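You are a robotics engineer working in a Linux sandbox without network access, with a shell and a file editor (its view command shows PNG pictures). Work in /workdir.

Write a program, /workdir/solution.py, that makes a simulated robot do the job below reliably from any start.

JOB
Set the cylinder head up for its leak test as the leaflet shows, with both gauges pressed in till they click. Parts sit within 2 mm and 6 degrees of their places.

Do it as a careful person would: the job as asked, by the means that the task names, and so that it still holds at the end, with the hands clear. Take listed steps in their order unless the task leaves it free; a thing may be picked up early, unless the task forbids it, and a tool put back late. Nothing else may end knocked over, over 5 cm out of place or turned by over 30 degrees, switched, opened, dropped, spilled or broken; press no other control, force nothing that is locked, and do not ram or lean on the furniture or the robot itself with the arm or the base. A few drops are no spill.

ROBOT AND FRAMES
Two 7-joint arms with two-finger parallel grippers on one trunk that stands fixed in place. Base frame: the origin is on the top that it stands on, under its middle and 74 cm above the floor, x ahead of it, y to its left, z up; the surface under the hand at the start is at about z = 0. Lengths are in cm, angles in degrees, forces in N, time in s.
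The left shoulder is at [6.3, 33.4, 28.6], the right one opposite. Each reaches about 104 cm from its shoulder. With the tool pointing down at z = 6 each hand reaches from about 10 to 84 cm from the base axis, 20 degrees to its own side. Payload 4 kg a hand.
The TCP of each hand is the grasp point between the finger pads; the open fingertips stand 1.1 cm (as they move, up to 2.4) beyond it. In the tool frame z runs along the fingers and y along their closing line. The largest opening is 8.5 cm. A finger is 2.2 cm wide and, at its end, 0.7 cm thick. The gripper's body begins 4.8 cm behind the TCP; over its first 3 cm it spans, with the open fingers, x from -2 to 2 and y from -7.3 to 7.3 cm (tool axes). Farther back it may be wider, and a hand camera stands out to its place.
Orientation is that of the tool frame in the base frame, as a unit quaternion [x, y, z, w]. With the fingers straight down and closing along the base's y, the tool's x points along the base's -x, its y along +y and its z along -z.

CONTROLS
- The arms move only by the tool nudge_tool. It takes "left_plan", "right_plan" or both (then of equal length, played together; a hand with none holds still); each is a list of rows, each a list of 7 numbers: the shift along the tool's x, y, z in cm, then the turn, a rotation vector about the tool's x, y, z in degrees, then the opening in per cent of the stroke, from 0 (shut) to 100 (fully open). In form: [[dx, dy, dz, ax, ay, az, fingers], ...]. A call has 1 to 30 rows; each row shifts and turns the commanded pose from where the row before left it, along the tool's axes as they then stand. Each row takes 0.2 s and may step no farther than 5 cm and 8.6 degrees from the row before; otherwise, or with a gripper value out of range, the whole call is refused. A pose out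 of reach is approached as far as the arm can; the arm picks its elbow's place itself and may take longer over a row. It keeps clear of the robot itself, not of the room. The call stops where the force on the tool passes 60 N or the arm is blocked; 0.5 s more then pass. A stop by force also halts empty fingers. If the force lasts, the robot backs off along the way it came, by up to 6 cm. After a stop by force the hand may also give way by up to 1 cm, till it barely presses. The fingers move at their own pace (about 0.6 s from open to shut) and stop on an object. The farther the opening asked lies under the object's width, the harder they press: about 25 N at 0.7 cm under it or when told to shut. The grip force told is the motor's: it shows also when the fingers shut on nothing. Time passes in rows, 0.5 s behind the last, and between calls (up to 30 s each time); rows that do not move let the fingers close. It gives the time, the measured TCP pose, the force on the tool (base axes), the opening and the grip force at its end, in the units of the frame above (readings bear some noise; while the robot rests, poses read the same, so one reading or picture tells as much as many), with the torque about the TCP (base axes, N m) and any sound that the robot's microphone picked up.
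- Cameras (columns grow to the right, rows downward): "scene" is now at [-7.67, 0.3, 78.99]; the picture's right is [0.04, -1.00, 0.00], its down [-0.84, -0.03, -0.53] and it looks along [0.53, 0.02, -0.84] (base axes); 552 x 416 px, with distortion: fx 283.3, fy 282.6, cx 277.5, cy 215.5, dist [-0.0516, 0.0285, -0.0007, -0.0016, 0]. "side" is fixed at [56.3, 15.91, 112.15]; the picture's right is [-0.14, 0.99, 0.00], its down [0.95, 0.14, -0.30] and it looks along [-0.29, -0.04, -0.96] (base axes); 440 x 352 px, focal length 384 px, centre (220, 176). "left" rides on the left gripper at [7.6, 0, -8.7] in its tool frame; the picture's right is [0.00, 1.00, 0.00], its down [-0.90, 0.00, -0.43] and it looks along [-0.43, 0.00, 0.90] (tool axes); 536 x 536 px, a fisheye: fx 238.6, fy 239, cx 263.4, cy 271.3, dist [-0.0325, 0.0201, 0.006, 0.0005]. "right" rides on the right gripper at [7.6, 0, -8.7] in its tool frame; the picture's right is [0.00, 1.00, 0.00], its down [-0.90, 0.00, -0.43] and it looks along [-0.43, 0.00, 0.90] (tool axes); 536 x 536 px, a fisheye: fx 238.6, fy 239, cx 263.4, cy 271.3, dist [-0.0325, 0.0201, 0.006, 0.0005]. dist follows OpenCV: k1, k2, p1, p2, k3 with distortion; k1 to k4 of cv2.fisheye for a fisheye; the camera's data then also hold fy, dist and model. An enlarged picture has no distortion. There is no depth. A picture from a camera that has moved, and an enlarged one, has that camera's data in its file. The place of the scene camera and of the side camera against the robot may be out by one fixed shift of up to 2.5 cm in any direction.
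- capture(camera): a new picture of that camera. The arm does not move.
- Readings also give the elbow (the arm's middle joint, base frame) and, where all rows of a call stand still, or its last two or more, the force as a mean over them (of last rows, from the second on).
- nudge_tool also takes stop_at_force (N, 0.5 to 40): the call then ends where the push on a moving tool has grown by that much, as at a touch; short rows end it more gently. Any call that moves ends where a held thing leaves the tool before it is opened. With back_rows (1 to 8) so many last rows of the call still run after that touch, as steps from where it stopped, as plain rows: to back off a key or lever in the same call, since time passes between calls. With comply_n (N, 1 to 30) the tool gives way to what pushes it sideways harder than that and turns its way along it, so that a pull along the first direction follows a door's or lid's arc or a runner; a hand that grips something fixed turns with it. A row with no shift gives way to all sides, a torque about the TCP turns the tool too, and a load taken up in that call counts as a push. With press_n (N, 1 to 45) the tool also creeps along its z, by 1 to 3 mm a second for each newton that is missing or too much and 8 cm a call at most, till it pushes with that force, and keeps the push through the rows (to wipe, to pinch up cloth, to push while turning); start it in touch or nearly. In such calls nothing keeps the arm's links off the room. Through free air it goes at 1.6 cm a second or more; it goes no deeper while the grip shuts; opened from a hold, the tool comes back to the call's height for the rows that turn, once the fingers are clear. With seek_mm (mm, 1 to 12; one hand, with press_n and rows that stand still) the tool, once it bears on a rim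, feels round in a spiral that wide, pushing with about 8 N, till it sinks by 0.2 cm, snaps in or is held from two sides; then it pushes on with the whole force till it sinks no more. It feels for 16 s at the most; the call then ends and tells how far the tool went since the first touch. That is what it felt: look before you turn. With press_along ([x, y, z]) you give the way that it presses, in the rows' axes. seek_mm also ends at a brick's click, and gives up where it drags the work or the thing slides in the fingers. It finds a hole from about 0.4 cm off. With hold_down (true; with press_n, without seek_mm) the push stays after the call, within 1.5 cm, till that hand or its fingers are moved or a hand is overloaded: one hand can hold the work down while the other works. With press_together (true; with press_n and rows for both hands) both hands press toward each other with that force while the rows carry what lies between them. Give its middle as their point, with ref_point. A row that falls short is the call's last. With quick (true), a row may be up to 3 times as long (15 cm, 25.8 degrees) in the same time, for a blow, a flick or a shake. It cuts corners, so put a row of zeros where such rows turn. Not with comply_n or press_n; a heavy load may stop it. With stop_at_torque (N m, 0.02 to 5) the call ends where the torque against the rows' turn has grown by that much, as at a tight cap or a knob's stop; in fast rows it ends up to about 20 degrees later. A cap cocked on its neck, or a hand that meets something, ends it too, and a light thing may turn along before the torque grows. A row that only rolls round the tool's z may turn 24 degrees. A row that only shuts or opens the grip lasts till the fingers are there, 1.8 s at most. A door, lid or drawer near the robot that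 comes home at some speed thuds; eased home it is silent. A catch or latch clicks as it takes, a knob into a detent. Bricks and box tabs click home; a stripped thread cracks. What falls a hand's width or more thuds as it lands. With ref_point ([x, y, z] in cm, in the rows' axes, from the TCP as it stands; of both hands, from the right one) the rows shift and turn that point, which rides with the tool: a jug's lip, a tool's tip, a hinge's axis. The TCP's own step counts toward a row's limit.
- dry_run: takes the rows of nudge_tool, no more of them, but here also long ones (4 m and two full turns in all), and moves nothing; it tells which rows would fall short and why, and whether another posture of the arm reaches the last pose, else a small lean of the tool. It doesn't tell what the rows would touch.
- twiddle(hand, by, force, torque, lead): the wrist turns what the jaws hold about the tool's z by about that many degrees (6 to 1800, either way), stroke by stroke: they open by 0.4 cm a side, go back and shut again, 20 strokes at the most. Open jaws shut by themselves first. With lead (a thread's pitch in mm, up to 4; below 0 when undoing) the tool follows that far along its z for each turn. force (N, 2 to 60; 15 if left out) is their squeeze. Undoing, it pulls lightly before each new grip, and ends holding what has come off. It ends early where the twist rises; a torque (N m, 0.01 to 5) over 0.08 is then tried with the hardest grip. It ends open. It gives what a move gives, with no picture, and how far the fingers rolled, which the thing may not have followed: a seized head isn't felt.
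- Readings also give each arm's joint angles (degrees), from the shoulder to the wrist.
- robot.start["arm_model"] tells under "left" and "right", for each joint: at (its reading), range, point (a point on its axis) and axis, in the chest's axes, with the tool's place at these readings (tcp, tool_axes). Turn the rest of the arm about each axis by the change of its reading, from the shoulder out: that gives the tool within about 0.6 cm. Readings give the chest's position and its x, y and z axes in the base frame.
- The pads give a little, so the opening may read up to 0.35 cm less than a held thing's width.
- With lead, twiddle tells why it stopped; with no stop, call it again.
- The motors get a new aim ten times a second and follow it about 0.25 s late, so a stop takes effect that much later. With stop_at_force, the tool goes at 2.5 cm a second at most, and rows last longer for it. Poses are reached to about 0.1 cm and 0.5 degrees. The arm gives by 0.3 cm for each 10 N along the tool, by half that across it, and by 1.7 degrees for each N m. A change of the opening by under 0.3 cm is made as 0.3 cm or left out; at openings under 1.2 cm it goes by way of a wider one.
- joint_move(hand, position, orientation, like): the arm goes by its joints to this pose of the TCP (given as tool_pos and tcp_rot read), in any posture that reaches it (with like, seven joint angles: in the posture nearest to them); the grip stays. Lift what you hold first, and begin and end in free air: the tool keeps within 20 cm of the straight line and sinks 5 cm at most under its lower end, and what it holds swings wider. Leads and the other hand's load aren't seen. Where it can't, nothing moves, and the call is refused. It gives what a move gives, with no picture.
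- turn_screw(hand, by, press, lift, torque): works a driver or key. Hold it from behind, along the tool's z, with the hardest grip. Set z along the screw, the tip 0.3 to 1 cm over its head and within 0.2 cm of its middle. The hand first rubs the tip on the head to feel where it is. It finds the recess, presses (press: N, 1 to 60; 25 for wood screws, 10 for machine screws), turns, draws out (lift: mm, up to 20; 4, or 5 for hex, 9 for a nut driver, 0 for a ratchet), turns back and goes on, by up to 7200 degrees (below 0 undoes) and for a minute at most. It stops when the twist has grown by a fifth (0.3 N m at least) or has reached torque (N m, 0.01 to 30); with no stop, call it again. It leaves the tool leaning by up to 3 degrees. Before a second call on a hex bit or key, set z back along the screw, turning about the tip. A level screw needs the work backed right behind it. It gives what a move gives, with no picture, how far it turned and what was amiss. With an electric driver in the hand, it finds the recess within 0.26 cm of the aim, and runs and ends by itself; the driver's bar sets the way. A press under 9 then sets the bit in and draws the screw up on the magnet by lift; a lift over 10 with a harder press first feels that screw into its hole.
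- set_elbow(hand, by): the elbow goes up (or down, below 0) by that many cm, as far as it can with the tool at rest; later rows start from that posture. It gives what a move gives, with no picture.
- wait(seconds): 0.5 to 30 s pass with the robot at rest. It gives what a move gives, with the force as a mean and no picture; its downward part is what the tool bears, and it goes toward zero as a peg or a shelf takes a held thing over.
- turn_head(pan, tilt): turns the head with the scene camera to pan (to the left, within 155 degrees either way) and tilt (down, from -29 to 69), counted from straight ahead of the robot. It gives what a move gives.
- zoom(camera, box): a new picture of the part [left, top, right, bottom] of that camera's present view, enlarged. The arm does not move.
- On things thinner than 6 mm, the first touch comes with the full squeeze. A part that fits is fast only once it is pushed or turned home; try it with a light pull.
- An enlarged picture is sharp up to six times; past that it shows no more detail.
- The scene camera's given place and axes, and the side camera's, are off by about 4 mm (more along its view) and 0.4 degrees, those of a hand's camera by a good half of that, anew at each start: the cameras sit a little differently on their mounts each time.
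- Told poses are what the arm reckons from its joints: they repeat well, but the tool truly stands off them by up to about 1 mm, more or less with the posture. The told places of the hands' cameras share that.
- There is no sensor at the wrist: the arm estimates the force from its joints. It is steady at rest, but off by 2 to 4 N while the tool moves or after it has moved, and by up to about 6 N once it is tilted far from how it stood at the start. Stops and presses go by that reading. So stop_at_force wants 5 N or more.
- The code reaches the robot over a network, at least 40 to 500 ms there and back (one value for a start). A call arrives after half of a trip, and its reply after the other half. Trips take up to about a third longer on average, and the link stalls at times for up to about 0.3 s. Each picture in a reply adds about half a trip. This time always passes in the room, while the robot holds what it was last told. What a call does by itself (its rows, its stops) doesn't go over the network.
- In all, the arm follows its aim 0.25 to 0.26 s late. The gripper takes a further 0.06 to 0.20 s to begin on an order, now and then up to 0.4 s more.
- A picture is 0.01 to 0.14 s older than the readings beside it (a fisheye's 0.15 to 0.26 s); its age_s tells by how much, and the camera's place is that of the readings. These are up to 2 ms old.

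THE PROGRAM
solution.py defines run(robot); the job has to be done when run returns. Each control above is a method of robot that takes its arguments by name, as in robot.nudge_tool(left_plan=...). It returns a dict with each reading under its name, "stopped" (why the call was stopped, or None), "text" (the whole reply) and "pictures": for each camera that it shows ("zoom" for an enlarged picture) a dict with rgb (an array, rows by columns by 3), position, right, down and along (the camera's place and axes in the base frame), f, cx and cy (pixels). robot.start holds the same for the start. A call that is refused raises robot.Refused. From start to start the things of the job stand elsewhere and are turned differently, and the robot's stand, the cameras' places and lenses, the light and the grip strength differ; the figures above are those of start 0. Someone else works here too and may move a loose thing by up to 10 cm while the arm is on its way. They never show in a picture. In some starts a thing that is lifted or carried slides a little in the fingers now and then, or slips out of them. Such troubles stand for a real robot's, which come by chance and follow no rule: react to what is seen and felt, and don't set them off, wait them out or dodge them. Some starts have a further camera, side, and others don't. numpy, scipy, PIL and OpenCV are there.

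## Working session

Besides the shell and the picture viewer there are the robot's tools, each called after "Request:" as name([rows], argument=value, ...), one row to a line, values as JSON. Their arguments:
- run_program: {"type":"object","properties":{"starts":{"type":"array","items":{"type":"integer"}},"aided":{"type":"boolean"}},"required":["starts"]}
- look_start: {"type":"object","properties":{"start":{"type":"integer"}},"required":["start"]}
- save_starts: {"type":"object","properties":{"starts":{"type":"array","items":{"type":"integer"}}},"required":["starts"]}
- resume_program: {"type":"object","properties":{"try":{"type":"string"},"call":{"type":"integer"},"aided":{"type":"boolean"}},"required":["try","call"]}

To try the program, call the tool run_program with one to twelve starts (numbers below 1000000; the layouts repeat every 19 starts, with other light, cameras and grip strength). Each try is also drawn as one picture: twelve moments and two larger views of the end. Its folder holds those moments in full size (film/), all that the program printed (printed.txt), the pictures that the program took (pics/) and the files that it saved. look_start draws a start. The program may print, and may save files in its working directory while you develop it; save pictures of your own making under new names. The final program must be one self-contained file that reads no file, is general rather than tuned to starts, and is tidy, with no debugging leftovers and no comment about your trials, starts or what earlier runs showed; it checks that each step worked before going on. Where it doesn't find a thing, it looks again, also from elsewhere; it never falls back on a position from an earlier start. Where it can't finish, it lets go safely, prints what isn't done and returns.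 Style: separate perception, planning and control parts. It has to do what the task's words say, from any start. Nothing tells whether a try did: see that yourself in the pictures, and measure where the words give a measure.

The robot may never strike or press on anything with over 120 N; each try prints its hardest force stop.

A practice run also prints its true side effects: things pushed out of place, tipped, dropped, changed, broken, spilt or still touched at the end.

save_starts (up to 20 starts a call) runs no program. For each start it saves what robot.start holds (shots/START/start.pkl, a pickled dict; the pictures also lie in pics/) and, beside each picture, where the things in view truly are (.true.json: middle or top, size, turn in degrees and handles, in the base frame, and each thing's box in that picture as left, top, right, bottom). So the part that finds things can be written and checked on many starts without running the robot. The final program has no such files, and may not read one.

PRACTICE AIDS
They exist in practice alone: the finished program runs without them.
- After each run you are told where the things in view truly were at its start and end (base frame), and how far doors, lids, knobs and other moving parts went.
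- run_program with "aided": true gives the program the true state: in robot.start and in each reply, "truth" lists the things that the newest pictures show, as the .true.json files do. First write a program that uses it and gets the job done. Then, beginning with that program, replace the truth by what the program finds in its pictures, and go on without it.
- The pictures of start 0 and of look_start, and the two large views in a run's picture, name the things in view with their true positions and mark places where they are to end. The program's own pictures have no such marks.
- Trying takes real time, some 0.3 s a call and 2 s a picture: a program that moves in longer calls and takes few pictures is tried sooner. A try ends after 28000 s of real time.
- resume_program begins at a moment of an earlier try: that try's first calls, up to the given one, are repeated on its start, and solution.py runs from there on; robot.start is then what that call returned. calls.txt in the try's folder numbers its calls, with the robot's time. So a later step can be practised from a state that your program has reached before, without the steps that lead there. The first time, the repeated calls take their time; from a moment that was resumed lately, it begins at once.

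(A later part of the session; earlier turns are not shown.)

```bash
cd /workdir && cat src/30_*.py
```

```text
# =============================================================================
# Perception: pictures, and fitting outlines to them
# =============================================================================

def camera_pose(picture):
    u, _, v = np.linalg.svd(np.stack([picture["right"], picture["down"], picture["along"]], 1))
    return pose(picture["position"], u @ v)


def zoom_boxes(lens, camera, points, tiles):
    """Boxes in a fisheye picture whose enlargements together just show these points."""
    local = carry(inverse(camera), points)
    flat = np.clip(local[:, :2] / np.maximum(local[:, 2:], 0.5), (-1.0, -1.3), (1.0, 0.9))
    middle, half = (flat.min(0) + flat.max(0)) / 2, max(np.ptp(flat, axis=0).max() / 2 / tiles, 0.19)
    for tile in grid(np.arange(tiles), np.arange(tiles)):
        window = middle + half * (1.85 * (tile - (tiles - 1) / 2) + grid([-1, 0, 1], [-1, 0, 1]).reshape(3, 3, 2))
        radius = norm(window)[..., None] + 1e-9
        pixels = window / radius * np.arctan(radius) * lens["f"] + (lens["cx"], lens["cy"])
        box = [pixels[0, :, 0].max(), pixels[:, 0, 1].max(), pixels[2, :, 0].min(), pixels[:, 2, 1].min()]
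        yield [int(value) for value in np.clip(np.round(box), 0, lens["rgb"].shape[0])]


def stitch(pictures):
    """One picture out of overlapping enlargements that were taken from the same place."""
    if len(pictures) == 1:
        return pictures[0]
    f = np.mean([p["f"] for p in pictures])
    lows = np.array([-np.array([p["cx"], p["cy"]]) / p["f"] for p in pictures])
    highs = lows + [np.array(p["rgb"].shape[1::-1]) / p["f"] for p in pictures]
    centre = -f * np.sort(lows, 0)[int(len(pictures) ** 0.5) - 1]
    size = (f * np.sort(highs, 0)[-int(len(pictures) ** 0.5)] + centre).astype(int)
    total = 0
    for p, low in zip(pictures, lows):
        weight = np.outer(*[np.bartlett(n) + 1e-3 for n in p["rgb"].shape[:2]])[..., None]
        warp = np.c_[f / p["f"] * np.eye(2), f * low + centre + (f / p["f"] - 1) / 2]
        total = total + cv2.warpAffine(np.dstack([p["rgb"] * weight, weight]), warp, tuple(size.tolist()),
                                       borderMode=cv2.BORDER_REPLICATE)
    return dict(pictures[0], rgb=np.round(total[..., :3] / total[..., 3:]).astype(np.uint8),
                f=f, cx=centre[0], cy=centre[1])


def sample(image, pixels):
    """The image's values at pixels (N x M x 2), zero outside it."""
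    pixels = np.clip(pixels, -9, 9999).astype(np.float32)
    return np.concatenate([cv2.remap(image, pixels[i:i + 30000], None, cv2.INTER_LINEAR)
                           for i in range(0, len(pixels), 30000)])


class View:
    """An enlarged picture, with the pose of its camera and the fingers that stand in it."""

    def __init__(self, picture, camera, fingers=(), attention=1.0):
        self.picture, self.camera, self.fingers, self.attention = picture, camera, list(fingers), attention
        self.eye, self.f = camera[:3, 3], picture["f"]
        self.centre = np.array([picture["cx"], picture["cy"]]) - 0.5
        self.rgb = cv2.GaussianBlur(picture["rgb"].astype(np.float32), (0, 0), 0.7)
        self._tensor, self._grain = None, {}

    def reddened(self):
        """The same view with red as white and all else dark."""
        red, green = self.rgb[..., :1], self.rgb[..., 1:2]
        grey = 128 + 120 * np.tanh(10 * (red - green) / (red + green + 20))
        return View(dict(self.picture, rgb=np.repeat(grey, 3, 2)), self.camera, self.fingers)

    def without(self, things):
        """The same view, with the grain blind to the edges that these things explain."""
        attention = np.ones(self.rgb.shape[:2], np.uint8)
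        for thing in things:
            for solid in thing.solids():
                if thing.shape is LEAFLET or isinstance(solid, Cylinder):
                    patches = [solid.grown(0.1).skin(1.0)]
                else:
                    patches = [carry(solid.where, np.linspace(a, b, 9)) for a, b in solid.edges()]
                for patch in patches:
                    patch = patch[carry(inverse(self.camera), patch)[:, 2] > 3]
                    if len(patch):
                        hull = cv2.convexHull(self.project(patch).round().astype(np.int32))
                        cv2.fillConvexPoly(attention, hull, 0)
                        cv2.polylines(attention, [hull], True, 0, 25 if thing.shape is LEAFLET else 7)
        return View(self.picture, self.camera, self.fingers, attention[..., None])

    def pixels(self, local):
        """Where points given in the camera's frame are in the picture."""
        return local[..., :2] / np.maximum(local[..., 2:], 0.1) * self.f + self.centre

    def project(self, points):
        return self.pixels(carry(inverse(self.camera), points))

    def inside(self, pixels, border=3):
        half = np.array(self.rgb.shape[1::-1]) / 2
        return largest(np.abs(pixels - half) - half) < -border

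    def scale(self, point):
        """Pixels to the cm at a point."""
        return self.f / max(carry(inverse(self.camera), point)[2], 1.0)

    def colour(self, points):
        return sample(self.rgb, self.project(points).reshape(1, -1, 2))[0]

    def grain(self, blur):
        """A map of how clearly the edges within `blur` pixels run one way, as a vector at twice their angle."""
        level = int(np.clip(np.round(2 * np.log2(blur)), 0, 9))
        if self._tensor is None:
            image = np.log(self.rgb + 25)
            gx, gy = (cv2.Sobel(image, cv2.CV_32F, i, 1 - i, scale=1 / 8) for i in (1, 0))
            xx, yy, xy = dot(gx, gx) / 3, dot(gy, gy) / 3, dot(gx, gy) / 3
            floor = max(6 * np.median((xx + yy)[::4, ::4]), 0.012 ** 2)
            self._tensor = np.dstack([xx - yy, 2 * xy, xx + yy]) / (xx + yy + 8 * floor)[..., None] * self.attention
        if level not in self._grain:
            sigma = 2 ** (level / 2)
            shrink = max(1, int(sigma / 1.9))
            smooth = cv2.resize(self._tensor, None, fx=1 / shrink, fy=1 / shrink, interpolation=cv2.INTER_AREA)
            smooth = cv2.resize(cv2.GaussianBlur(smooth, (0, 0), sigma / shrink), None, fx=shrink, fy=shrink)
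            self._grain[level] = smooth / (smooth[..., 2:] + 0.03 + 0.15 / sigma)
        return self._grain[level]

    def edges(self, pixels, normals, polarity, reach):
        """The offset along each normal to the likeliest edge within reach, and that edge's weight."""
        offsets = np.arange(-np.ceil(reach) - 2, np.ceil(reach) + 2.5)
        line_ = pixels[:, None] + offsets[:, None] * normals[:, None]
        along = normals[:, None, ::-1] * (1, -1)
        left, centre, right = (sample(self.rgb, line_ + k * along) for k in (-2, 0, 2))
        profile = (left + centre + right) / 3
        step = profile[:, 2:] - profile[:, :-2]
        strength = (norm(step) - 0.6 * norm(right - left)[:, 1:-1]) / (profile[:, 1:-1].sum(-1) + 75) * 3 ** 0.5
        strength = np.where(step.sum(-1) * polarity[:, None] < 0, 0, strength)
        before, here, after = strength[:, :-2], strength[:, 1:-1], strength[:, 2:]
        offsets = offsets[2:-2] + 0.5 * (before - after) / np.minimum(before - 2 * here + after, -1e-6)
        weight = np.where((here >= before) & (here > after) & (here > 0.025), here / (np.abs(here) + 0.05), 0)
        best = np.argmax(weight * np.exp(-1.5 * (offsets / reach) ** 2), 1)[:, None]
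        return np.take_along_axis(offsets, best, 1)[:, 0], np.take_along_axis(weight, best, 1)[:, 0]


def trace(view, shape, poses, screens=(), every=1, camera=None):
    """A shape's outline in a view for each of a stack of poses."""
    camera = view.camera if camera is None else camera
    points, tangents, polarity, group, visible = shape.outline(carry(inverse(poses), camera[None, :3, 3]), every)
    to_camera = inverse(camera) @ poses
    pixels = view.pixels(carry(to_camera, points))
    along = view.pixels(carry(to_camera, points + 0.01 * tangents)) - pixels
    visible = visible & view.inside(pixels)
    if len(screens):
        visible &= ~hidden(carry(poses, points), camera[:3, 3], screens)
    return points, pixels, unit(along[..., ::-1] * (1, -1)), polarity, group, visible


def rough_scores(views, shape, poses, blur, screens=(), every=3):
    """How well the outline at each pose runs along the pictures' edges, to within `blur` cm."""
    scores, middle = [], carry(poses, shape.middle[None]).mean((0, 1))
    for chunk in np.array_split(poses, 1 + len(poses) // 1500):
        total = seen = 0
        for view in views:
            _, pixels, normals, _, group, visible = trace(view, shape, chunk, screens, every)
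            grain, (nx, ny) = sample(view.grain(blur * view.scale(middle)), pixels), np.moveaxis(normals, -1, 0)
            members = (group[:, None] == shape.groups).astype(float)
            total = total + (visible * (grain[..., 0] * (nx * nx - ny * ny) + grain[..., 1] * 2 * nx * ny)) @ members
            seen = seen + visible @ members
        spare = 0.1 * len(views) * members.sum(0) + 1e-6
        overall = total.sum(1) / (seen + spare).sum(1)
        scores.append((overall + ((total + spare * overall[:, None]) / (seen + spare)).min(1)) / 2)
    return np.concatenate(scores)


def distinct(shape, poses, scores, apart, count):
    """The best poses, none of which lies within `apart` cm of a better one."""
    order = np.argsort(-scores)
    marks = carry(poses[order], np.array([shape.middle, 0 * Z] if isinstance(shape, Turned) else 5 * np.eye(3)))
    free, chosen = np.ones(len(order), bool), []
    while free.any() and len(chosen) < count:
        best = np.argmax(free)
        chosen.append(order[best])
        free &= norm(marks - marks[best]).max(1) > apart
    return poses[chosen], scores[chosen]


def about_middle(shape, six):
    """A small move of a shape, in its own axes and about its middle."""
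    return pose(shape.middle) @ small_pose(six) @ pose(-shape.middle)


def climb(views, shape, seeds, blur, freedom, screens=(), keep=60):
    """The best poses near the best seeds, found by trying ever smaller random moves."""
    random = np.random.default_rng(0)
    poses = seeds[np.argsort(-rough_scores(views, shape, seeds, blur, (), 5))[:100 * keep]]
    poses, _ = distinct(shape, poses, rough_scores(views, shape, poses, blur, screens), 3 * blur, keep)
    for share in (1.0, 0.7, 0.45, 0.3):
        moves = random.normal(size=(40 * len(poses), 6)) * freedom * share
        moves[::40] = 0
        tried = np.repeat(poses, 40, 0) @ about_middle(shape, moves)
        scores = rough_scores(views, shape, tried, blur * share, screens).reshape(-1, 40)
        poses = tried.reshape(-1, 40, 4, 4)[np.arange(len(scores)), scores.argmax(1)]
        poses, scores = distinct(shape, poses, scores.max(1), 3 * blur, max(3, int(keep * share)))
    return poses


def match(view, shape, where, screens, reach, camera=None):
    """The visible outline points that have an edge within `reach` cm, with where it is."""
    points, pixels, normals, polarity, group, visible = trace(
        view, shape, where[None], view.fingers + list(screens), camera=camera)
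    visible, scale = visible[0], view.scale(carry(where, shape.middle))
    points, pixels, normals, group = points[0, visible], pixels[0, visible], normals[0, visible], group[visible]
    offsets = weights = np.zeros(0)
    if visible.any():
        offsets, weights = view.edges(pixels, normals, polarity[visible], max(2.0, reach * scale))
    return points, pixels + offsets[:, None] * normals, normals, weights, offsets / scale, group, scale


def align(arrange, sightings, doubt, reaches):
    """Finds the small corrections that lay outlines on the pictures' edges.

    sightings: (view, shape, screens); arrange(x): (camera pose, shape pose) for each of them;
    doubt: how far each correction may be expected to go.
    """
    x = np.zeros(len(doubt))
    for reach in reaches:
        matches = [match(view, shape, where, screens, reach, camera)
                   for (view, shape, screens), (camera, where) in zip(sightings, arrange(x))]
        weights = np.concatenate([m[3] for m in matches])

        def misfit(x):
            return np.concatenate([
                np.sum((view.pixels(carry(inverse(camera) @ where, m[0])) - m[1]) * m[2], -1) / m[6]
                for (view, _, _), (camera, where), m in zip(sightings, arrange(x), matches)])

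        error, start = misfit(x), x.copy()
        slope = np.stack([(misfit(x + 1e-3 * step) - error) * 1e3 for step in np.eye(len(x))], 1)
        for width in (1.0, 0.6, 0.4, 0.3, 0.3):
            now = error + slope @ (x - start)
            trust = weights / (1 + (now / (width * reach)) ** 2) / (2 * max(reach, 0.1)) ** 2
            x = x - np.linalg.solve(slope.T * trust @ slope + np.diag(1 / doubt ** 2),
                                    slope.T @ (trust * now) + x / doubt ** 2)
    return x


def support(views, shape, where, screens=(), within=0.1):
    """The share of the visible outline that lies on edges, judged mostly by its worst group."""
    found = [match(view, shape, where, screens, within) for view in views]
    hits = np.concatenate([(m[3] > 0) & (np.abs(m[4]) < max(within, 1 / m[6])) for m in found])
    group = np.concatenate([m[5] for m in found])
    spare = 4 + 6 * len(views)
    overall = hits.sum() / (len(hits) + spare)
    shares = [(hits[group == g].sum() + spare * overall) / (np.sum(group == g) + spare) for g in shape.groups]
    return (overall + np.min(shares)) / 2


def fit(views, shape, guess, doubt, screens=(), reaches=(0.4, 0.25, 0.15, 0.1), about=None):
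    """The thing of that shape that fits the pictures best near a guessed pose.

    The doubt is a shift and a turn in the frame `about`, or else at the shape's middle in its own axes.
    """
    about = guess @ pose(shape.middle) if about is None else about
    rest = inverse(about) @ guess

    def arrange(x):
        where = about @ small_pose(x) @ rest
        return [(view.camera, where) for view in views]

    x = align(arrange, [(view, shape, screens) for view in views], np.asarray(doubt, float), reaches)
    where = arrange(x)[0][1]
    return Thing(shape, where, support(views, shape, where, screens, max(reaches[-1], 0.06)))
```

```bash
cd /workdir && cat src/40_*.py
```

```text
# =============================================================================
# Perception: finding the things of the job
# =============================================================================

SURE = 0.62                                 # the support that a thing needs to count as found


def flat_poses(low, high, step, yaws):
    x, y, yaw = grid(spread(low[0], high[0], step), spread(low[1], high[1], step), yaws).T
    return pose(np.stack([x, y, 0 * x], 1), turn(Z, yaw))


def screens_of(things):
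    """The solids that hide what is behind them; the plate's sheet is clear."""
    chosen = {PLATE: slice(1, None), HEAD: slice(None)}
    return [solid.grown(-0.12) for thing in things for solid in thing.solids()[chosen.get(thing.shape, slice(-1, None))]]


def find_fixture(views, shape, low, high, things):
    """The best fit of a large thing that stands flat on the bench between two corners."""
    screens = screens_of(things)
    if shape in HOLES:
        views = views + [view.reddened() for view in views]
    seeds = flat_poses(low, high, 1.5, np.arange(-30, 31, 6) if shape is LEAFLET else np.arange(-90, 90, 7.5))
    poses = climb(views, shape, seeds, 0.8, (1, 1, 0, 0, 0, 4), screens, keep=20)[:4]
    found = [fit(views, shape, guess, (1, 1, 0.02, 0.05, 0.05, 3), screens, (0.8, 0.5, 0.35)) for guess in poses]
    return max(found, key=lambda thing: thing.score)


def calibrate(views, head, screens=()):
    """The correction of a hand camera's mount, and the head, from views of the head in different poses.

    The head is tried both ways round: its intake seats are the wider ones.
    """
    doubt, results = np.array([0.2, 0.2, 0.2, 0.3, 0.3, 0.3, 0.5, 0.5, 0.03, 0.05, 0.05, 1.0]), []
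    for guess in head.pose @ pose(rotation=turn(Z, [0, 180])):
        def arrange(x):
            return [(view.camera @ small_pose(x[:6]), guess @ about_middle(HEAD, x[6:])) for view in views]

        x = align(arrange, [(view, HEAD, screens) for view in views], doubt, (0.6, 0.4, 0.3, 0.2, 0.1, 0.06))
        score = np.mean([support([view], HEAD, view.camera @ inverse(camera) @ where, within=0.08)
                         for view, (camera, where) in zip(views, arrange(x))])
        results.append((small_pose(x[:6]), Thing(HEAD, arrange(x)[0][1], score)))
    return max(results, key=lambda result: result[1].score)


def resting_places(middle, reach, step, solids):
    """Points around a place on the bench and on the solids' tops."""
    places = grid(spread(-reach, reach, step), spread(-reach, reach, step), [0])
    places = places[norm(places) < reach] + middle * (1, 1, 0)
    found = [places]
    for solid in solids:
        back = inverse(solid.where)
        enter, leave = solid.passage(carry(back, places + 50 * Z), back[:3, :3] @ -Z)
        found.append((places + (50 - enter)[:, None] * Z)[enter < leave])
    places = np.vstack(found)
    places = places[places[:, 2] < DECK + 2]
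    return places[clearance(places + 0.3 * Z, solids, 1) > 0.1]


def rods(views, middle, reach, solids):
    """Points in free space where the edges in all views agree on a straight line, and its direction there."""
    axes = spread(-reach, reach, 0.4), spread(-reach, reach, 0.4), np.arange(0.5, 14, 0.4)
    points = grid(*axes) + middle * (1, 1, 0)
    points = points[(points[:, 2] < 7) | (clearance(points, solids[:1], 3) < 3)]

    def grain(view, points):
        return sample(view.grain(0.3 * view.scale(middle)), view.project(points)[:, None])[:, 0, :2]

    strength = sum(norm(grain(view, points)) for view in views)
    points = points[np.argsort(-strength)[:len(points) // 6]]
    points = points[clearance(points, solids, 1) > 0.15]
    planes = strength = 0
    for view in views:
        vector, flat = grain(view, points), (view.project(points) - view.centre) / view.f
        across = np.arctan2(vector[:, 1], vector[:, 0]) / 2
        across = np.stack([np.cos(across), np.sin(across)], 1)
        normal = unit(np.c_[across, -np.sum(across * flat, 1)]) @ view.camera[:3, :3].T
        planes = planes + norm(vector)[:, None, None] ** 2 * normal[:, :, None] * normal[:, None]
        strength = strength + norm(vector) ** 2
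    misfit, directions = np.linalg.eigh(planes)
    order = np.argsort(25 * misfit[:, 0] - strength)
    _, first = np.unique(np.floor(points[order] / 1.2), axis=0, return_index=True)
    chosen = order[np.sort(first)[:1000]]
    return points[chosen], directions[chosen, :, 0]


def busy(views, points, blur, share):
    """The share of the points around which the views show the most edges."""
    strength = sum(sample(view.grain(blur * view.scale(points.mean(0))), view.project(points)[:, None])[:, 0, 2]
                   for view in views)
    return points[np.argsort(-strength)[:int(share * len(points)) + 1]]


def guesses(views, shape, middle, reach, things):
    """Likely poses of a part that is in no hole: standing, upside down, lying or leaning."""
    solids, screens = solids_of(thing for thing in things if isinstance(thing.shape, Rigid)), screens_of(things)
    views = [view.without(things) for view in views]
    if shape is PLATE:
        places = resting_places(middle, reach, 1.3, solids)
        seeds = pose(places[:, None], turn(Z, np.arange(0, 180, 7.5))).reshape(-1, 4, 4)
        return climb(views, shape, seeds, 0.7, (0.8, 0.8, 0.6, 4, 4, 4), keep=20)
    places, half, free = resting_places(middle, reach, 0.35, solids), shape.length / 2, (0.3, 0.3, 0.4, 5, 5, 0)
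    middles = busy(views, places + shape.length * Z, shape.radius, 0.25) - half * Z
    families = [(pose(middles - half * Z), free, 20), (pose(middles + half * Z, turn(X, 180)), free, 10)]
    rise, height, girth = (0.13, 0.85, 0.3) if shape in SEATS else (0.0, shape.radius, shape.radius)
    middles = busy(views, places + height * Z, girth, 0.08)
    ways = unit(turn(Z, np.arange(0, 180 if shape is DOWEL else 360, 12 if shape in SEATS else 22.5)) @ X + rise * Z)
    families.append((np.concatenate([pose(middles - half * way, frame(way, Z)) for way in ways]), (0, .3, .4, 5, 0, 0), 25))
    if shape in SEATS:
        points, ways = rods(views, middle, reach, solids)
        steep = (np.abs(ways[:, 2]) > 0.25) | (points[:, 2] > 1.6)
        families.append((np.concatenate([pose(points - along * side * ways, frame(side * ways))[steep]
                                         for side in (1, -1) for along in np.arange(1, 7, 0.7)]), free, 30))
    return np.concatenate([climb(views, shape, seeds, 0.3, freedom, screens, keep) for seeds, freedom, keep in families])


def overlap(a, b):
    """How deep one thing's core lies in the other."""
    def depth(a, b):
        core = np.linspace((0, 0, 0.3), 2 * a.shape.middle - 0.3 * Z, 12)
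        return 0.3 - clearance(carry(a.pose, core), b.solids(), 1).min()
    return max(depth(a, b), depth(b, a))


def possible(part, things):
    """Whether a part could be at rest there: not inside anything, and not far from what might bear it."""
    skin = carry(part.pose, skin_of(part.shape, 0.6))
    fixed = [thing for thing in things if isinstance(thing.shape, Rigid) and thing.shape is not LEAFLET]
    lowest = skin[:, 2].min()
    in_hole = any(norm(carry(thing.pose, HOLES[thing.shape]) - part.pose[:3, 3]).min() < 0.7
                  for thing in fixed if thing.shape in HOLES)
    nearest = clearance(skin, solids_of(fixed), 2).min()
    leaflet = clearance(skin, solids_of(thing for thing in things if thing.shape is LEAFLET), 2)
    return (lowest > -0.5 and np.median(leaflet) > 1.0 and (in_hole or nearest > -0.5 and min(lowest, nearest) < 0.7)
            and all(overlap(part, thing) < 0.4 for thing in things if isinstance(thing.shape, Turned)))


def settled(part):
    """The part let down exactly onto the bench, where it all but lies or stands on it."""
    shape, axis = part.shape, part.axis
    if shape is PLATE:
        return part
    rise = (shape.radius - 0.265) / 8.5 if shape in SEATS else 0.0
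    lying = unit(axis * (1, 1, 0)) * np.sqrt(1 - rise ** 2) + rise * Z
    height = 0.265 + rise * shape.length / 2 if shape in SEATS else shape.radius
    for way, height, within in ((lying, height, 4), (np.sign(axis[2]) * Z, shape.length / 2, 2 + 12 / shape.length ** 1.5)):
        if angle(axis, way) < within and abs(part.middle[2] - height) < 0.3:
            middle = part.middle * (1, 1, 0) + height * Z
            return Thing(shape, pose(middle, least_turn(axis, way) @ part.pose[:3, :3]) @ pose(-shape.middle), part.score)
    return part


def refit(views, shapes, guess, things, tries=8):
    """The likeliest part of these alike shapes near a guessed pose; None where it could not be there."""
    screens, random = screens_of(things), np.random.default_rng(0)
    doubt, best = np.array([0.4, 0.4, 0.4, 5, 5, 3]), None
    for attempt in range(tries):
        start = guess if attempt < len(shapes) else best.pose @ about_middle(best.shape, 0.7 * doubt * random.normal(size=6))
        part = fit(views, shapes[attempt % len(shapes)], start, doubt, screens)
        if not possible(part, things):
            part.score -= 0.25
        if best is None or part.score > best.score:
            best = part
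        if attempt >= len(shapes) - 1 and not 0.25 < best.score < 0.8:
            break
    return best


def sift(views, shapes, poses, things):
    """The sure parts near guessed poses; the best ones are taken first, and rule out what they overlap."""
    found = []
    for part in sorted([refit(views, shapes, guess, things, len(shapes)) for guess in poses], key=lambda p: -p.score):
        if part.score > 0.3 and all(overlap(part, thing) < 0.4 for thing in found):
            part = refit(views, shapes, part.pose, things + found, 12)
            if part.score > SURE:
                found.append(settled(part))
    return found


def find_parts(views, shapes, count, middle, reach, things):
    """Up to `count` parts of these alike shapes around a place, beside the things that are known."""
    holes = [pose(hole) for thing in things if thing.shape in HOLES and shapes[0] is not PLATE
             for hole in carry(thing.pose, HOLES[thing.shape]) if norm((hole - middle)[:2]) < reach]
    found = sift(views, shapes, holes, things)
    for shape in shapes + shapes[:1]:
        if len(found) < count:
            found += sift(views, shapes, guesses(views, shape, middle, reach, things + found), things + found)
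    return sorted(found, key=lambda thing: -thing.score)[:count]


def spot(view, part, things):
    """A known part as one close view shows it; its height and lean are trusted more than its place."""
    return fit([view], part.shape, part.pose, (0.3, 0.3, 0.04, 0.7, 0.7, 3), screens_of(things), about=pose(part.middle))


def register(view, thing, screens):
    """A thing whose place is known well, as this one view has it."""
    return fit([view], thing.shape, thing.pose, (0.15, 0.15, 0.04, 0.1, 0.1, 0.3), screens, (0.25, 0.15, 0.1, 0.06))


def in_hand(view, shape, hold, width):
    """A held part as the hand's own camera shows it; it may have slid and turned between the pads."""
    pads = view.tool @ pose((fingertip(width) - 0.6) * Z)
    doubt, random, best = np.array([0.3, 0.1, 0.3, 2, 5, 2]), np.random.default_rng(0), None
    guesses = (view.tool @ inverse(hold))[None]
    for scatter in (0, 1, 2.5, 6):
        moves = small_pose(random.normal(size=(int(600 * scatter) + 1, 6)) * scatter * doubt * (1, 0.2, 1, 0.5, 1.5, 0.5))
        seeds = pads @ moves @ inverse(pads) @ guesses[0]
        seeds, _ = distinct(shape, seeds, rough_scores([view], shape, seeds, 0.12, view.fingers, 1), 0.3, 6)
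        for seed in seeds:
            part = fit([view], shape, seed, doubt, (), (0.3, 0.2, 0.1, 0.06), about=pads)
            if best is None or part.score > best.score + 0.02:
                best = part
        if best.score > 0.75:
            break
    return best
```

```bash
cd /workdir && cat src/50_*.py src/60_*.py
```

```text
# =============================================================================
# Planning: arm postures and free paths
# =============================================================================

HANDS = ("left", "right")
FREE_AIR = 1.8                      # the least gap that a move by the joints keeps
MAST = cylinder(4.5, 0, 85, pose((0, 0, 0), turn(Y, -4)))
TABLE = Box((-200, -200, -50), (200, 200, 0))


def other(hand):
    return HANDS[hand == "left"]


@functools.lru_cache(None)
def hand_points(opening, step=0.4):
    """Points on the hand's surface, closer together on the fingers than on the body."""
    fingers = [solid.skin(step * (1 if i % 4 < 2 else 2)) for i, solid in enumerate(finger_solids(opening))]
    return np.vstack(fingers + [solid.skin(max(3 * step, 2.0)) for solid in HAND_BODY])


@functools.lru_cache(None)
def skin_of(shape, step=0.6):
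    return np.vstack([solid.skin(step) for solid in shape.solids])


def euler_zyz(rotation):
    """Both sets of z-y-z angles of a stack of rotations."""
    first = np.stack([np.arctan2(rotation[..., 1, 2], rotation[..., 0, 2]),
                      np.arccos(np.clip(rotation[..., 2, 2], -1, 1)),
                      np.arctan2(rotation[..., 2, 1], -rotation[..., 2, 0])], -1)
    return first, first * (1, -1, 1) + (np.pi, 0, np.pi)


class Arm:
    """One arm's kinematics, and its links as balls along the lines between its joints."""

    SWIVELS = np.radians(np.arange(-105, 106, 15))
    LINKS = ((1, 3, 5.8), (3, 5, 5.2), (5, 6, 4.6))     # from joint, to joint, radius

    def __init__(self, start, hand):
        model, chest = start["arm_model"][hand], pose(start["chest position"], np.transpose(start["chest axes"]))
        points = carry(chest, np.vstack([model["point"], model["tcp"]]))
        axes = unit(np.vstack([model["axis"], model["tool_axes"]])) @ chest[:3, :3].T
        for i, reading in enumerate(model["at"]):
            back = turn(axes[i], -reading)
            points[i + 1:] = (points[i + 1:] - points[i]) @ back.T + points[i]
            axes[i + 1:] = axes[i + 1:] @ back.T
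        self.points, self.axes, self.tool_axes = points, axes[:7], axes[7:].T
        self.low, self.high = np.transpose(model["range"])
        self.shoulder = np.array([*points[0, :2], points[1, 2]])
        self.lengths = np.diff(points[[1, 3, 5, 7], 2])
        self.column = cylinder(4.9, 0, self.shoulder[2] + 4, pose(self.shoulder * (1, 1, 0)))

    def chain(self, postures):
        """The joints' places and the tool's pose for each of a stack of postures."""
        postures = np.atleast_2d(postures)
        rotation, places = np.eye(3), [np.tile(self.points[0], (len(postures), 1))]
        for i in range(7):
            rotation = rotation @ turn(self.axes[i], postures[:, i])
            places.append(places[-1] + rotation @ (self.points[i + 1] - self.points[i]))
        return np.stack(places, 1), pose(places[-1], rotation @ self.tool_axes)

    def reaches(self, tools):
        span = norm(tools[..., :3, 3] - self.lengths[2] * tools[..., :3, 2] - self.shoulder)
        return (span > 26.0) & (span < 71.5)

    def postures(self, tools):
        """The postures (K x N x 7) that pass through N nearby tool poses inside the joints' ranges."""
        if not self.reaches(tools).all():
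            return np.zeros((0, len(tools), 7))
        upper, fore, last = self.lengths
        to_wrist = tools[:, :3, 3] - last * tools[:, :3, 2] - self.shoulder
        span, way = norm(to_wrist)[:, None], unit(to_wrist)
        bend = np.arccos((span ** 2 - upper ** 2 - fore ** 2) / (2 * upper * fore))
        along = (upper ** 2 - fore ** 2 + span ** 2) / (2 * span)
        up, swivel = unit(Z - way[:, 2:] * way), self.SWIVELS[:, None, None]
        out = np.cos(swivel) * up + np.sin(swivel) * np.cross(way, up)
        elbow = along * way + np.sqrt(upper ** 2 - along ** 2) * out
        upper_axes = frame(elbow, to_wrist - elbow)
        wrist = np.swapaxes(upper_axes @ turn(Y, np.degrees(bend[:, 0])), -1, -2) @ tools[:, :3, :3] @ self.tool_axes.T
        bend = np.broadcast_to(bend, elbow.shape[:2] + (1,))
        angles = np.vstack([np.concatenate([a, bend, b], -1) for a in euler_zyz(upper_axes) for b in euler_zyz(wrist)])
        angles = (np.degrees(angles) * np.sign(self.axes.sum(1)) + 180) % 360 - 180
        inside = (self.room(angles) > (9, 6, 9, 1, 9, 5, 9)).all((1, 2))
        return angles[inside & (np.abs(np.diff(angles, axis=1)) < 50).all((1, 2))]

    def room(self, postures):
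        return np.minimum(postures - self.low, self.high - postures)

    def exact(self, posture, tool):
        """The posture near a rough one that puts the tool just at a pose."""
        for _ in range(6):
            tools = self.chain(np.vstack([posture, posture + 0.01 * np.eye(7)]))[1]
            error = np.hstack([tools[:, :3, 3] - tool[:3, 3], 0.3 * rotvec(tools[:, :3, :3] @ tool[:3, :3].T)])
            slope = (error[1:] - error[0]).T / 0.01
            posture = posture - slope.T @ np.linalg.solve(slope @ slope.T + 1e-4 * np.eye(6), error[0])
        return posture

    def link_gaps(self, postures, solids):
        """The gap between the links and the nearest solid in each posture."""
        joints, share = self.chain(postures)[0], np.linspace(0, 1, 9)[:, None, None]
        gaps = [clearance(joints[:, a] + share * (joints[:, b] - joints[:, a]), solids, 14).min(0) - radius
                for a, b, radius in self.LINKS]
        own = clearance(joints[:, 5:7], [self.column], 14).min(1) - 5.2
        return np.min(gaps + [own, clearance(joints[:, [3, 5]], solids, 14).min(1) - 7], 0)

    def solids(self, posture, opening):
        joints, tools = self.chain(posture)
        links = [cylinder(radius + 1.5, -5, norm(joints[0, b] - joints[0, a]) + 5,
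                          pose(joints[0, a], frame(joints[0, b] - joints[0, a]))) for a, b, radius in self.LINKS]
        return links + [self.column] + [solid.grown(1.5).at(tools[0]) for solid in HAND_BODY + finger_solids(opening)]


class Space:
    """Where one arm may go, with the points of its hand and of what that holds."""

    def __init__(self, arm, posture, solids, points):
        self.arm, self.posture, self.solids, self.points = arm, np.array(posture), solids, points

    def gaps(self, tools, points=None, enough=4.0):
        points = self.points if points is None else points
        return clearance(carry(tools, points), self.solids + [self.arm.column], enough).min(-1)

    def best_postures(self, tools, since=None):
        """The clear postures through these tool poses, the handiest first, with their costs."""
        postures = self.arm.postures(np.array(tools))
        if not len(postures):
            return postures, np.zeros(0)
        flat = postures.reshape(-1, 7)
        gaps = self.arm.link_gaps(flat, self.solids).reshape(len(postures), -1).min(1)
        elbows = self.arm.chain(postures[:, 0])[0][:, 3, 2]
        travel = np.abs(postures[:, 0] - (self.posture if since is None else since))
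        cramp = np.maximum(np.array([30, 20, 30, 8, 30, 20, 30]) - self.arm.room(postures).min(1), 0).sum(1)
        twist = np.maximum(np.abs(postures[:, 0, [0, 2, 4]]) - 70, 0).sum(1)
        costs = (0.015 * twist + 0.004 * travel.max(1) + 0.001 * travel.sum(1) + 0.03 * cramp + 0.2 * np.maximum(5 - gaps, 0)
                 + 0.03 * np.maximum(62 - elbows, 0) + 0.003 * np.abs(np.diff(postures, axis=1)).sum((1, 2)))
        order = [i for i in np.argsort(costs) if gaps[i] > 1.0]
        return postures[order], costs[order]

    def margins(self, postures):
        tools = self.arm.chain(postures)[1]
        return np.minimum(self.gaps(tools), self.arm.link_gaps(postures, self.solids) + 1.0)

    def is_free(self, start, end, least):
        """Whether the straight way by the joints keeps clear, the more so the farther from its ends."""
        share = spread(0, 1, 2.5 / max(np.abs(end - start).max(), 2.5))[:, None]
        postures = start + share * (end - start)
        wanted = np.minimum(least + 0.03 * np.abs(end - start).max() * np.minimum(share, 1 - share)[:, 0], 3.0)
        return all((self.margins(postures[i::4]) > wanted[i::4]).all() for i in (2, 0, 1, 3) if len(postures) > i)

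    def path(self, goal):
        """Postures that lead to a goal by straight, free ways; None where none is found."""
        least = min(FREE_AIR, 0.8 * self.margins(np.array([self.posture, goal])).min())
        if least < 0.2:
            return None
        if self.is_free(self.posture, goal, least):
            return self.straightened([self.posture, goal])
        random, trees = np.random.default_rng(0), [[[self.posture]], [[goal]]]
        for attempt in range(300):
            via = self.posture + random.uniform(-0.1, 1.1) * (goal - self.posture)
            via = np.clip(via + random.normal(size=7) * (12 + attempt / 5), self.arm.low + 10, self.arm.high - 10)
            if self.margins(via[None])[0] < 3:
                continue
            ways = []
            for tree in trees:
                nearest = sorted(tree, key=lambda way: len(way) * 30 + np.abs(way[-1] - via).max())[:3]
                way = next((way + [via] for way in nearest if self.is_free(way[-1], via, least)), None)
                if way:
                    tree.append(way)
                    ways.append(way)
            if len(ways) == 2:
                return self.straightened(ways[0] + ways[1][-2::-1])
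        return None

    def straightened(self, way):
        """The way's later postures, with more between where the tool would swing wide or dip."""
        result = []
        for start, end in zip(way, way[1:]):
            share = np.linspace(0, 1, 13)[:, None]
            places = self.arm.chain(start + share * (end - start))[1][:, :3, 3]
            wide = norm(places - places[0] - share * (places[-1] - places[0])).max() > 15
            if wide or places[:, 2].min() < places[[0, -1], 2].min() - 3.5:
                result += self.straightened([start, (start + end) / 2, end])
            else:
                result.append(end)
        return result


def look_poses(space, mount, target, way, distance, roll=None):
    """Tool poses and postures from which the camera sees a target along about that way, the best first."""
    found = []
    for lean, further in ((0, 0), (10, 0), (0, 6), (20, 3), (30, 8)):
        for about in np.arange(0, 360, 60 if lean else 360):
            along = frame(way) @ turn(Z, about) @ turn(X, lean) @ Z
            rolls = np.arange(0, 360, 30.0)
            rotations = frame(along, -X) @ turn(Z, rolls)
            tools = pose(target - (distance + further) * along - rotations @ mount[:3, 3], rotations)
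            for tool, turned, free in zip(tools, rolls, space.gaps(tools) > 3):
                off = 0 if roll is None else abs((turned - roll + 180) % 360 - 180)
                postures, costs = space.best_postures([tool]) if free and off < 50 else ([], [])
                if len(costs):
                    found.append((costs[0] + 0.02 * off, tool, postures[0, 0]))
        if len(found) > 1:
            break
    return [entry[1:] for entry in sorted(found, key=lambda entry: entry[0])]



# =============================================================================
# Planning: where each part belongs, and how to take it and put it down
# =============================================================================

@dataclass(eq=False)
class Place:
    """Where a part belongs; heights count up from where it is home."""
    shape: object
    base: object            # the shape that it sits on
    home: np.ndarray        # its pose in that shape's frame
    clear: float            # the height at which it is clear of the base
    entry: float            # the height at which it meets its hole
    short: float            # the height from which it may be let go
    push: float             # the force that it is put in with


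PLACES = ([Place(shape, HEAD, pose((x, y, 1.6)), 9.0, 6.55, 4.6, 8) for shape in SEATS for x, y in SEATS[shape]]
          + [Place(DOWEL, HEAD, pose((x, y, DECK - 1.2)), 1.2, 1.2, 0.6, 10) for x, y in DOWEL_HOLES]
          + [Place(PLATE, HEAD, pose(DECK * Z), 1.4, 1.4, 0.0, 12)]
          + [Place(GAUGE, PLATE, pose((x, y, BOSS_TOP - 1.4)), 1.4, 1.4, 0.0, 36) for x, y in BOSSES])

HOVER = 3.0                 # how far over a place the straight moves begin


@dataclass(eq=False)
class Grip:
    """A way to hold a shape: the tool's pose in the shape's frame, and the width between the pads."""
    tool: np.ndarray
    width: float
    cost: float


def grips(shape, low, high, width, heights, pitches, bites, cost=0.0):
    """Grips across the part of a shape between two heights, leaning by each pitch from its axis."""
    line_ = np.linspace(low * Z, high * Z, 27)
    others = [solid for solid in shape.solids if solid.high[1] > width / 2 + 0.1]
    for height, pitch, bite, side in grid(heights, pitches, bites, (0, -0.5, 0.5)):
        tool = pose(height * Z, turn(Y, 180 + pitch)) @ pose((side, 0, bite - fingertip(width)))
        x, _, z = carry(inverse(tool), line_).T
        inside = np.minimum(PAD_HALF - np.abs(x), fingertip(width) - z)
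        touch = np.mean(inside > 0.1) * (high - low)
        way_in = tool @ pose(-np.outer((0, 0.5, 1, 2, 3), Z))
        free = min(clearance(carry(way_in, hand_points(width + 0.6)), others).min(),
                   clearance(carry(tool, hand_points(width)), others).min())
        if free > 0.25 and inside.max() > 0.25 and touch > min(0.8, 0.9 * (high - low)):
            blind = max(0, 24 - abs(pitch - 36)) if shape in SEATS else 0
            yield Grip(tool, width, cost + 0.008 * abs(pitch) + 0.04 * blind + 0.2 * abs(side)
                       + max(0, 0.8 - inside.max()))


@functools.lru_cache(None)
def grips_of(shape):
    steep = (0, -15, 15, -30, 30, -45, 45, -60, 60, -75, 75)
    if shape is PLATE:
        return list(grips(shape, 1.5, 4.5, 2.0, [3.4], (0, -15, 15, -30, 30), [1.2]))
    if shape is GAUGE:
        return list(grips(shape, 2.6, 4.4, 4.16, [3.6], steep, (0.5, 0.9)))
    if shape is DOWEL:
        return list(grips(shape, 0.13, 2.47, 1.16, (1.7, 2.1), steep + (-85, 85), (0.1, 0.35)))
    flat = [sign * pitch for pitch in (60, 75, 90, 110, 135) for sign in (1, -1)]
    return (list(grips(shape, 8.5, 8.8, 2 * shape.radius, [8.65], steep, (0.5, 0.9)))
            + list(grips(shape, 0.5, 7.3, 0.53, (6.0, 4.5, 2.5), flat, [0.4], cost=0.5)))


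def spins(shape):
    """The turns that leave a shape as it is."""
    turns = pose(rotation=turn(Z, (0, 180) if shape is PLATE else np.arange(0, 360, 15)))
    return np.vstack([turns, turns @ pose(shape.length * Z, turn(X, 180))]) if shape is DOWEL else turns


def levelled(shape, where):
    """The same pose of a turned shape, with its y level."""
    return where if shape is PLATE else pose(where[:3, 3], frame(where[:3, 2], Z + 0.1 * X))


def release_width(shape):
    return (2.0 if shape is PLATE else 2 * shape.radius) + 1.0


@dataclass
class Put:
    """The part's pose when home, the height over that at which it is let go, and where the way in begins."""
    home: np.ndarray
    short: float
    hover: np.ndarray
    posture: np.ndarray
    cost: float


def plan_puts(space, shape, hold, homes, clear, most_short, enough=4):
    """Ways to put a part down at one of some poses, the best first; `hold` is the tool's pose in its frame."""
    homes = (homes[:, None] @ spins(shape)).reshape(-1, 4, 4)
    homes = homes[((homes @ hold)[:, 2, 2] < 0.05) & space.arm.reaches(homes @ hold)]
    if not len(homes):
        return []
    tools, shorts, rise = homes @ hold, spread(0, most_short, 0.3), (clear + HOVER) * Z
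    points = hand_points(release_width(shape), 0.8)
    lowest = np.full(len(tools), np.inf)
    for short in shorts:
        open_ = np.flatnonzero(np.isinf(lowest))
        lowest[open_[space.gaps(shifted(tools[open_], short * Z), points, 1.0) > 0.25]] = short
    found = []
    for home, tool, short in zip(homes, tools, lowest):
        way = [shifted(tool, rise), shifted(tool, min(short, clear) * Z)]
        postures, costs = space.best_postures(way) if np.isfinite(short) else ([], [])
        if len(costs) and space.gaps(way[0], points) > 1.5:
            room = space.gaps(way[1], hand_points(0, 0.8)[-200:], 3.0)
            found.append(Put(home, short, way[0], postures[0, 0], costs[0] + 0.1 * short + 0.2 * (3 - room)))
    return sorted(found, key=lambda put: put.cost)[:enough]


@dataclass
class Pick:
    """How to take a part: the tool's pose at it, the opening on the way in and the way out."""
    part: Thing
    grip: Grip
    tool: np.ndarray
    opening: float
    standoff: np.ndarray
    lift: np.ndarray
    posture: np.ndarray
    cost: float


def holds(space, part):
    """The grips on a part for which the hand has room, as (cost, grip, tool, opening), the best first."""
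    found = []
    for grip in grips_of(part.shape):
        tools = levelled(part.shape, part.pose) @ spins(part.shape) @ grip.tool
        tools = tools[(tools[:, 2, 2] < -0.35) & (np.abs(tools[:, 2, 1]) < 0.6) & space.arm.reaches(tools)]
        shut = space.gaps(tools, hand_points(grip.width), 1.0)
        tools, shut = tools[shut > 0.08], shut[shut > 0.08]
        for play in (0.8, 0.3):
            points = hand_points(grip.width + 2 * play)
            gaps = np.min([shut] + [space.gaps(tools @ pose(-back * Z), points, 1.0) for back in (0, 1.5, 3.5)], 0)
            costs = (grip.cost + 1.5 * (0.8 - np.minimum(gaps, 0.8)) + 0.3 / (gaps + 0.2) + (0.8 - play)
                     + 0.5 * (1 + tools[:, 2, 2]) + np.abs(tools[:, 2, 1]))
            found += [(cost, grip, tool, grip.width + 2 * play) for cost, tool in zip(costs[gaps > 0.08], tools[gaps > 0.08])]
            tools, shut = tools[gaps < 0.6], shut[gaps < 0.6]
    return sorted(found, key=lambda entry: entry[0])


def way_in(space, tool, opening):
    """The nearest pose in free air from which the hand can go straight on to a part."""
    for way in (-tool[:3, 2],):
        tools = shifted(tool, np.outer(np.arange(0, 14.1, 1.0), way))
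        gaps = space.gaps(tools, hand_points(opening, 0.8), 2.0)
        free = 6 + np.flatnonzero(gaps[6:] > 1.6)
        if len(free) and gaps[3:free[0]].min() > 0.1:
            return tools[free[0]]
    return None


def way_out(space, part, tool, width, overhangs):
    """The shortest straight lift that takes a held part into free air past the solids that may overhang it."""
    skin = carry(inverse(tool) @ part.pose, skin_of(part.shape))
    upright = part.axis[2] > 0.99
    for way in [Z] if upright else unit([Z, Z - tool[:3, 2], *(Z + 0.7 * turn(Z, np.arange(0, 360, 45)) @ X)]):
        lengths = np.arange(0, 16.1, 1.0)
        tools = shifted(tool, np.outer(lengths, way))
        fingers = space.gaps(tools, hand_points(width, 0.8), 3.0)
        rub = clearance(carry(tools, skin), overhangs, 1.0).min(1)
        free = np.flatnonzero((np.minimum(fingers, space.gaps(tools, skin, 3.0)) > 2.4) & (lengths > 3))
        if len(free) and fingers[:free[0]].min() > 0.05 and rub[:free[0]].min() > min(rub[0], 0.1) - 0.15:
            return lengths[free[0]] * way
    return None


def plan_picks(space, part, overhangs, put_cost, enough=8):
    """Ways to take a part, the best first; `put_cost` tells how well a grip serves to put it down."""
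    found, put_cost = [], functools.lru_cache(None)(put_cost)
    for cost, grip, tool, opening in holds(space, part):
        if len(found) >= enough and cost > found[0].cost - 1.0 or len(found) >= 3 * enough:
            break
        standoff = way_in(space, tool, opening) if len(space.best_postures([tool])[1]) else None
        if standoff is None:
            continue
        lift = way_out(space, part, tool, grip.width, overhangs) if np.isfinite(put_cost(grip)) else None
        postures, costs = ([], []) if lift is None else space.best_postures([standoff, tool, shifted(tool, lift)])
        if len(costs):
            found.append(Pick(part, grip, tool, opening, standoff, lift, postures[0, 0], cost + costs[0] + put_cost(grip)))
            found.sort(key=lambda pick: pick.cost)
    return found
```

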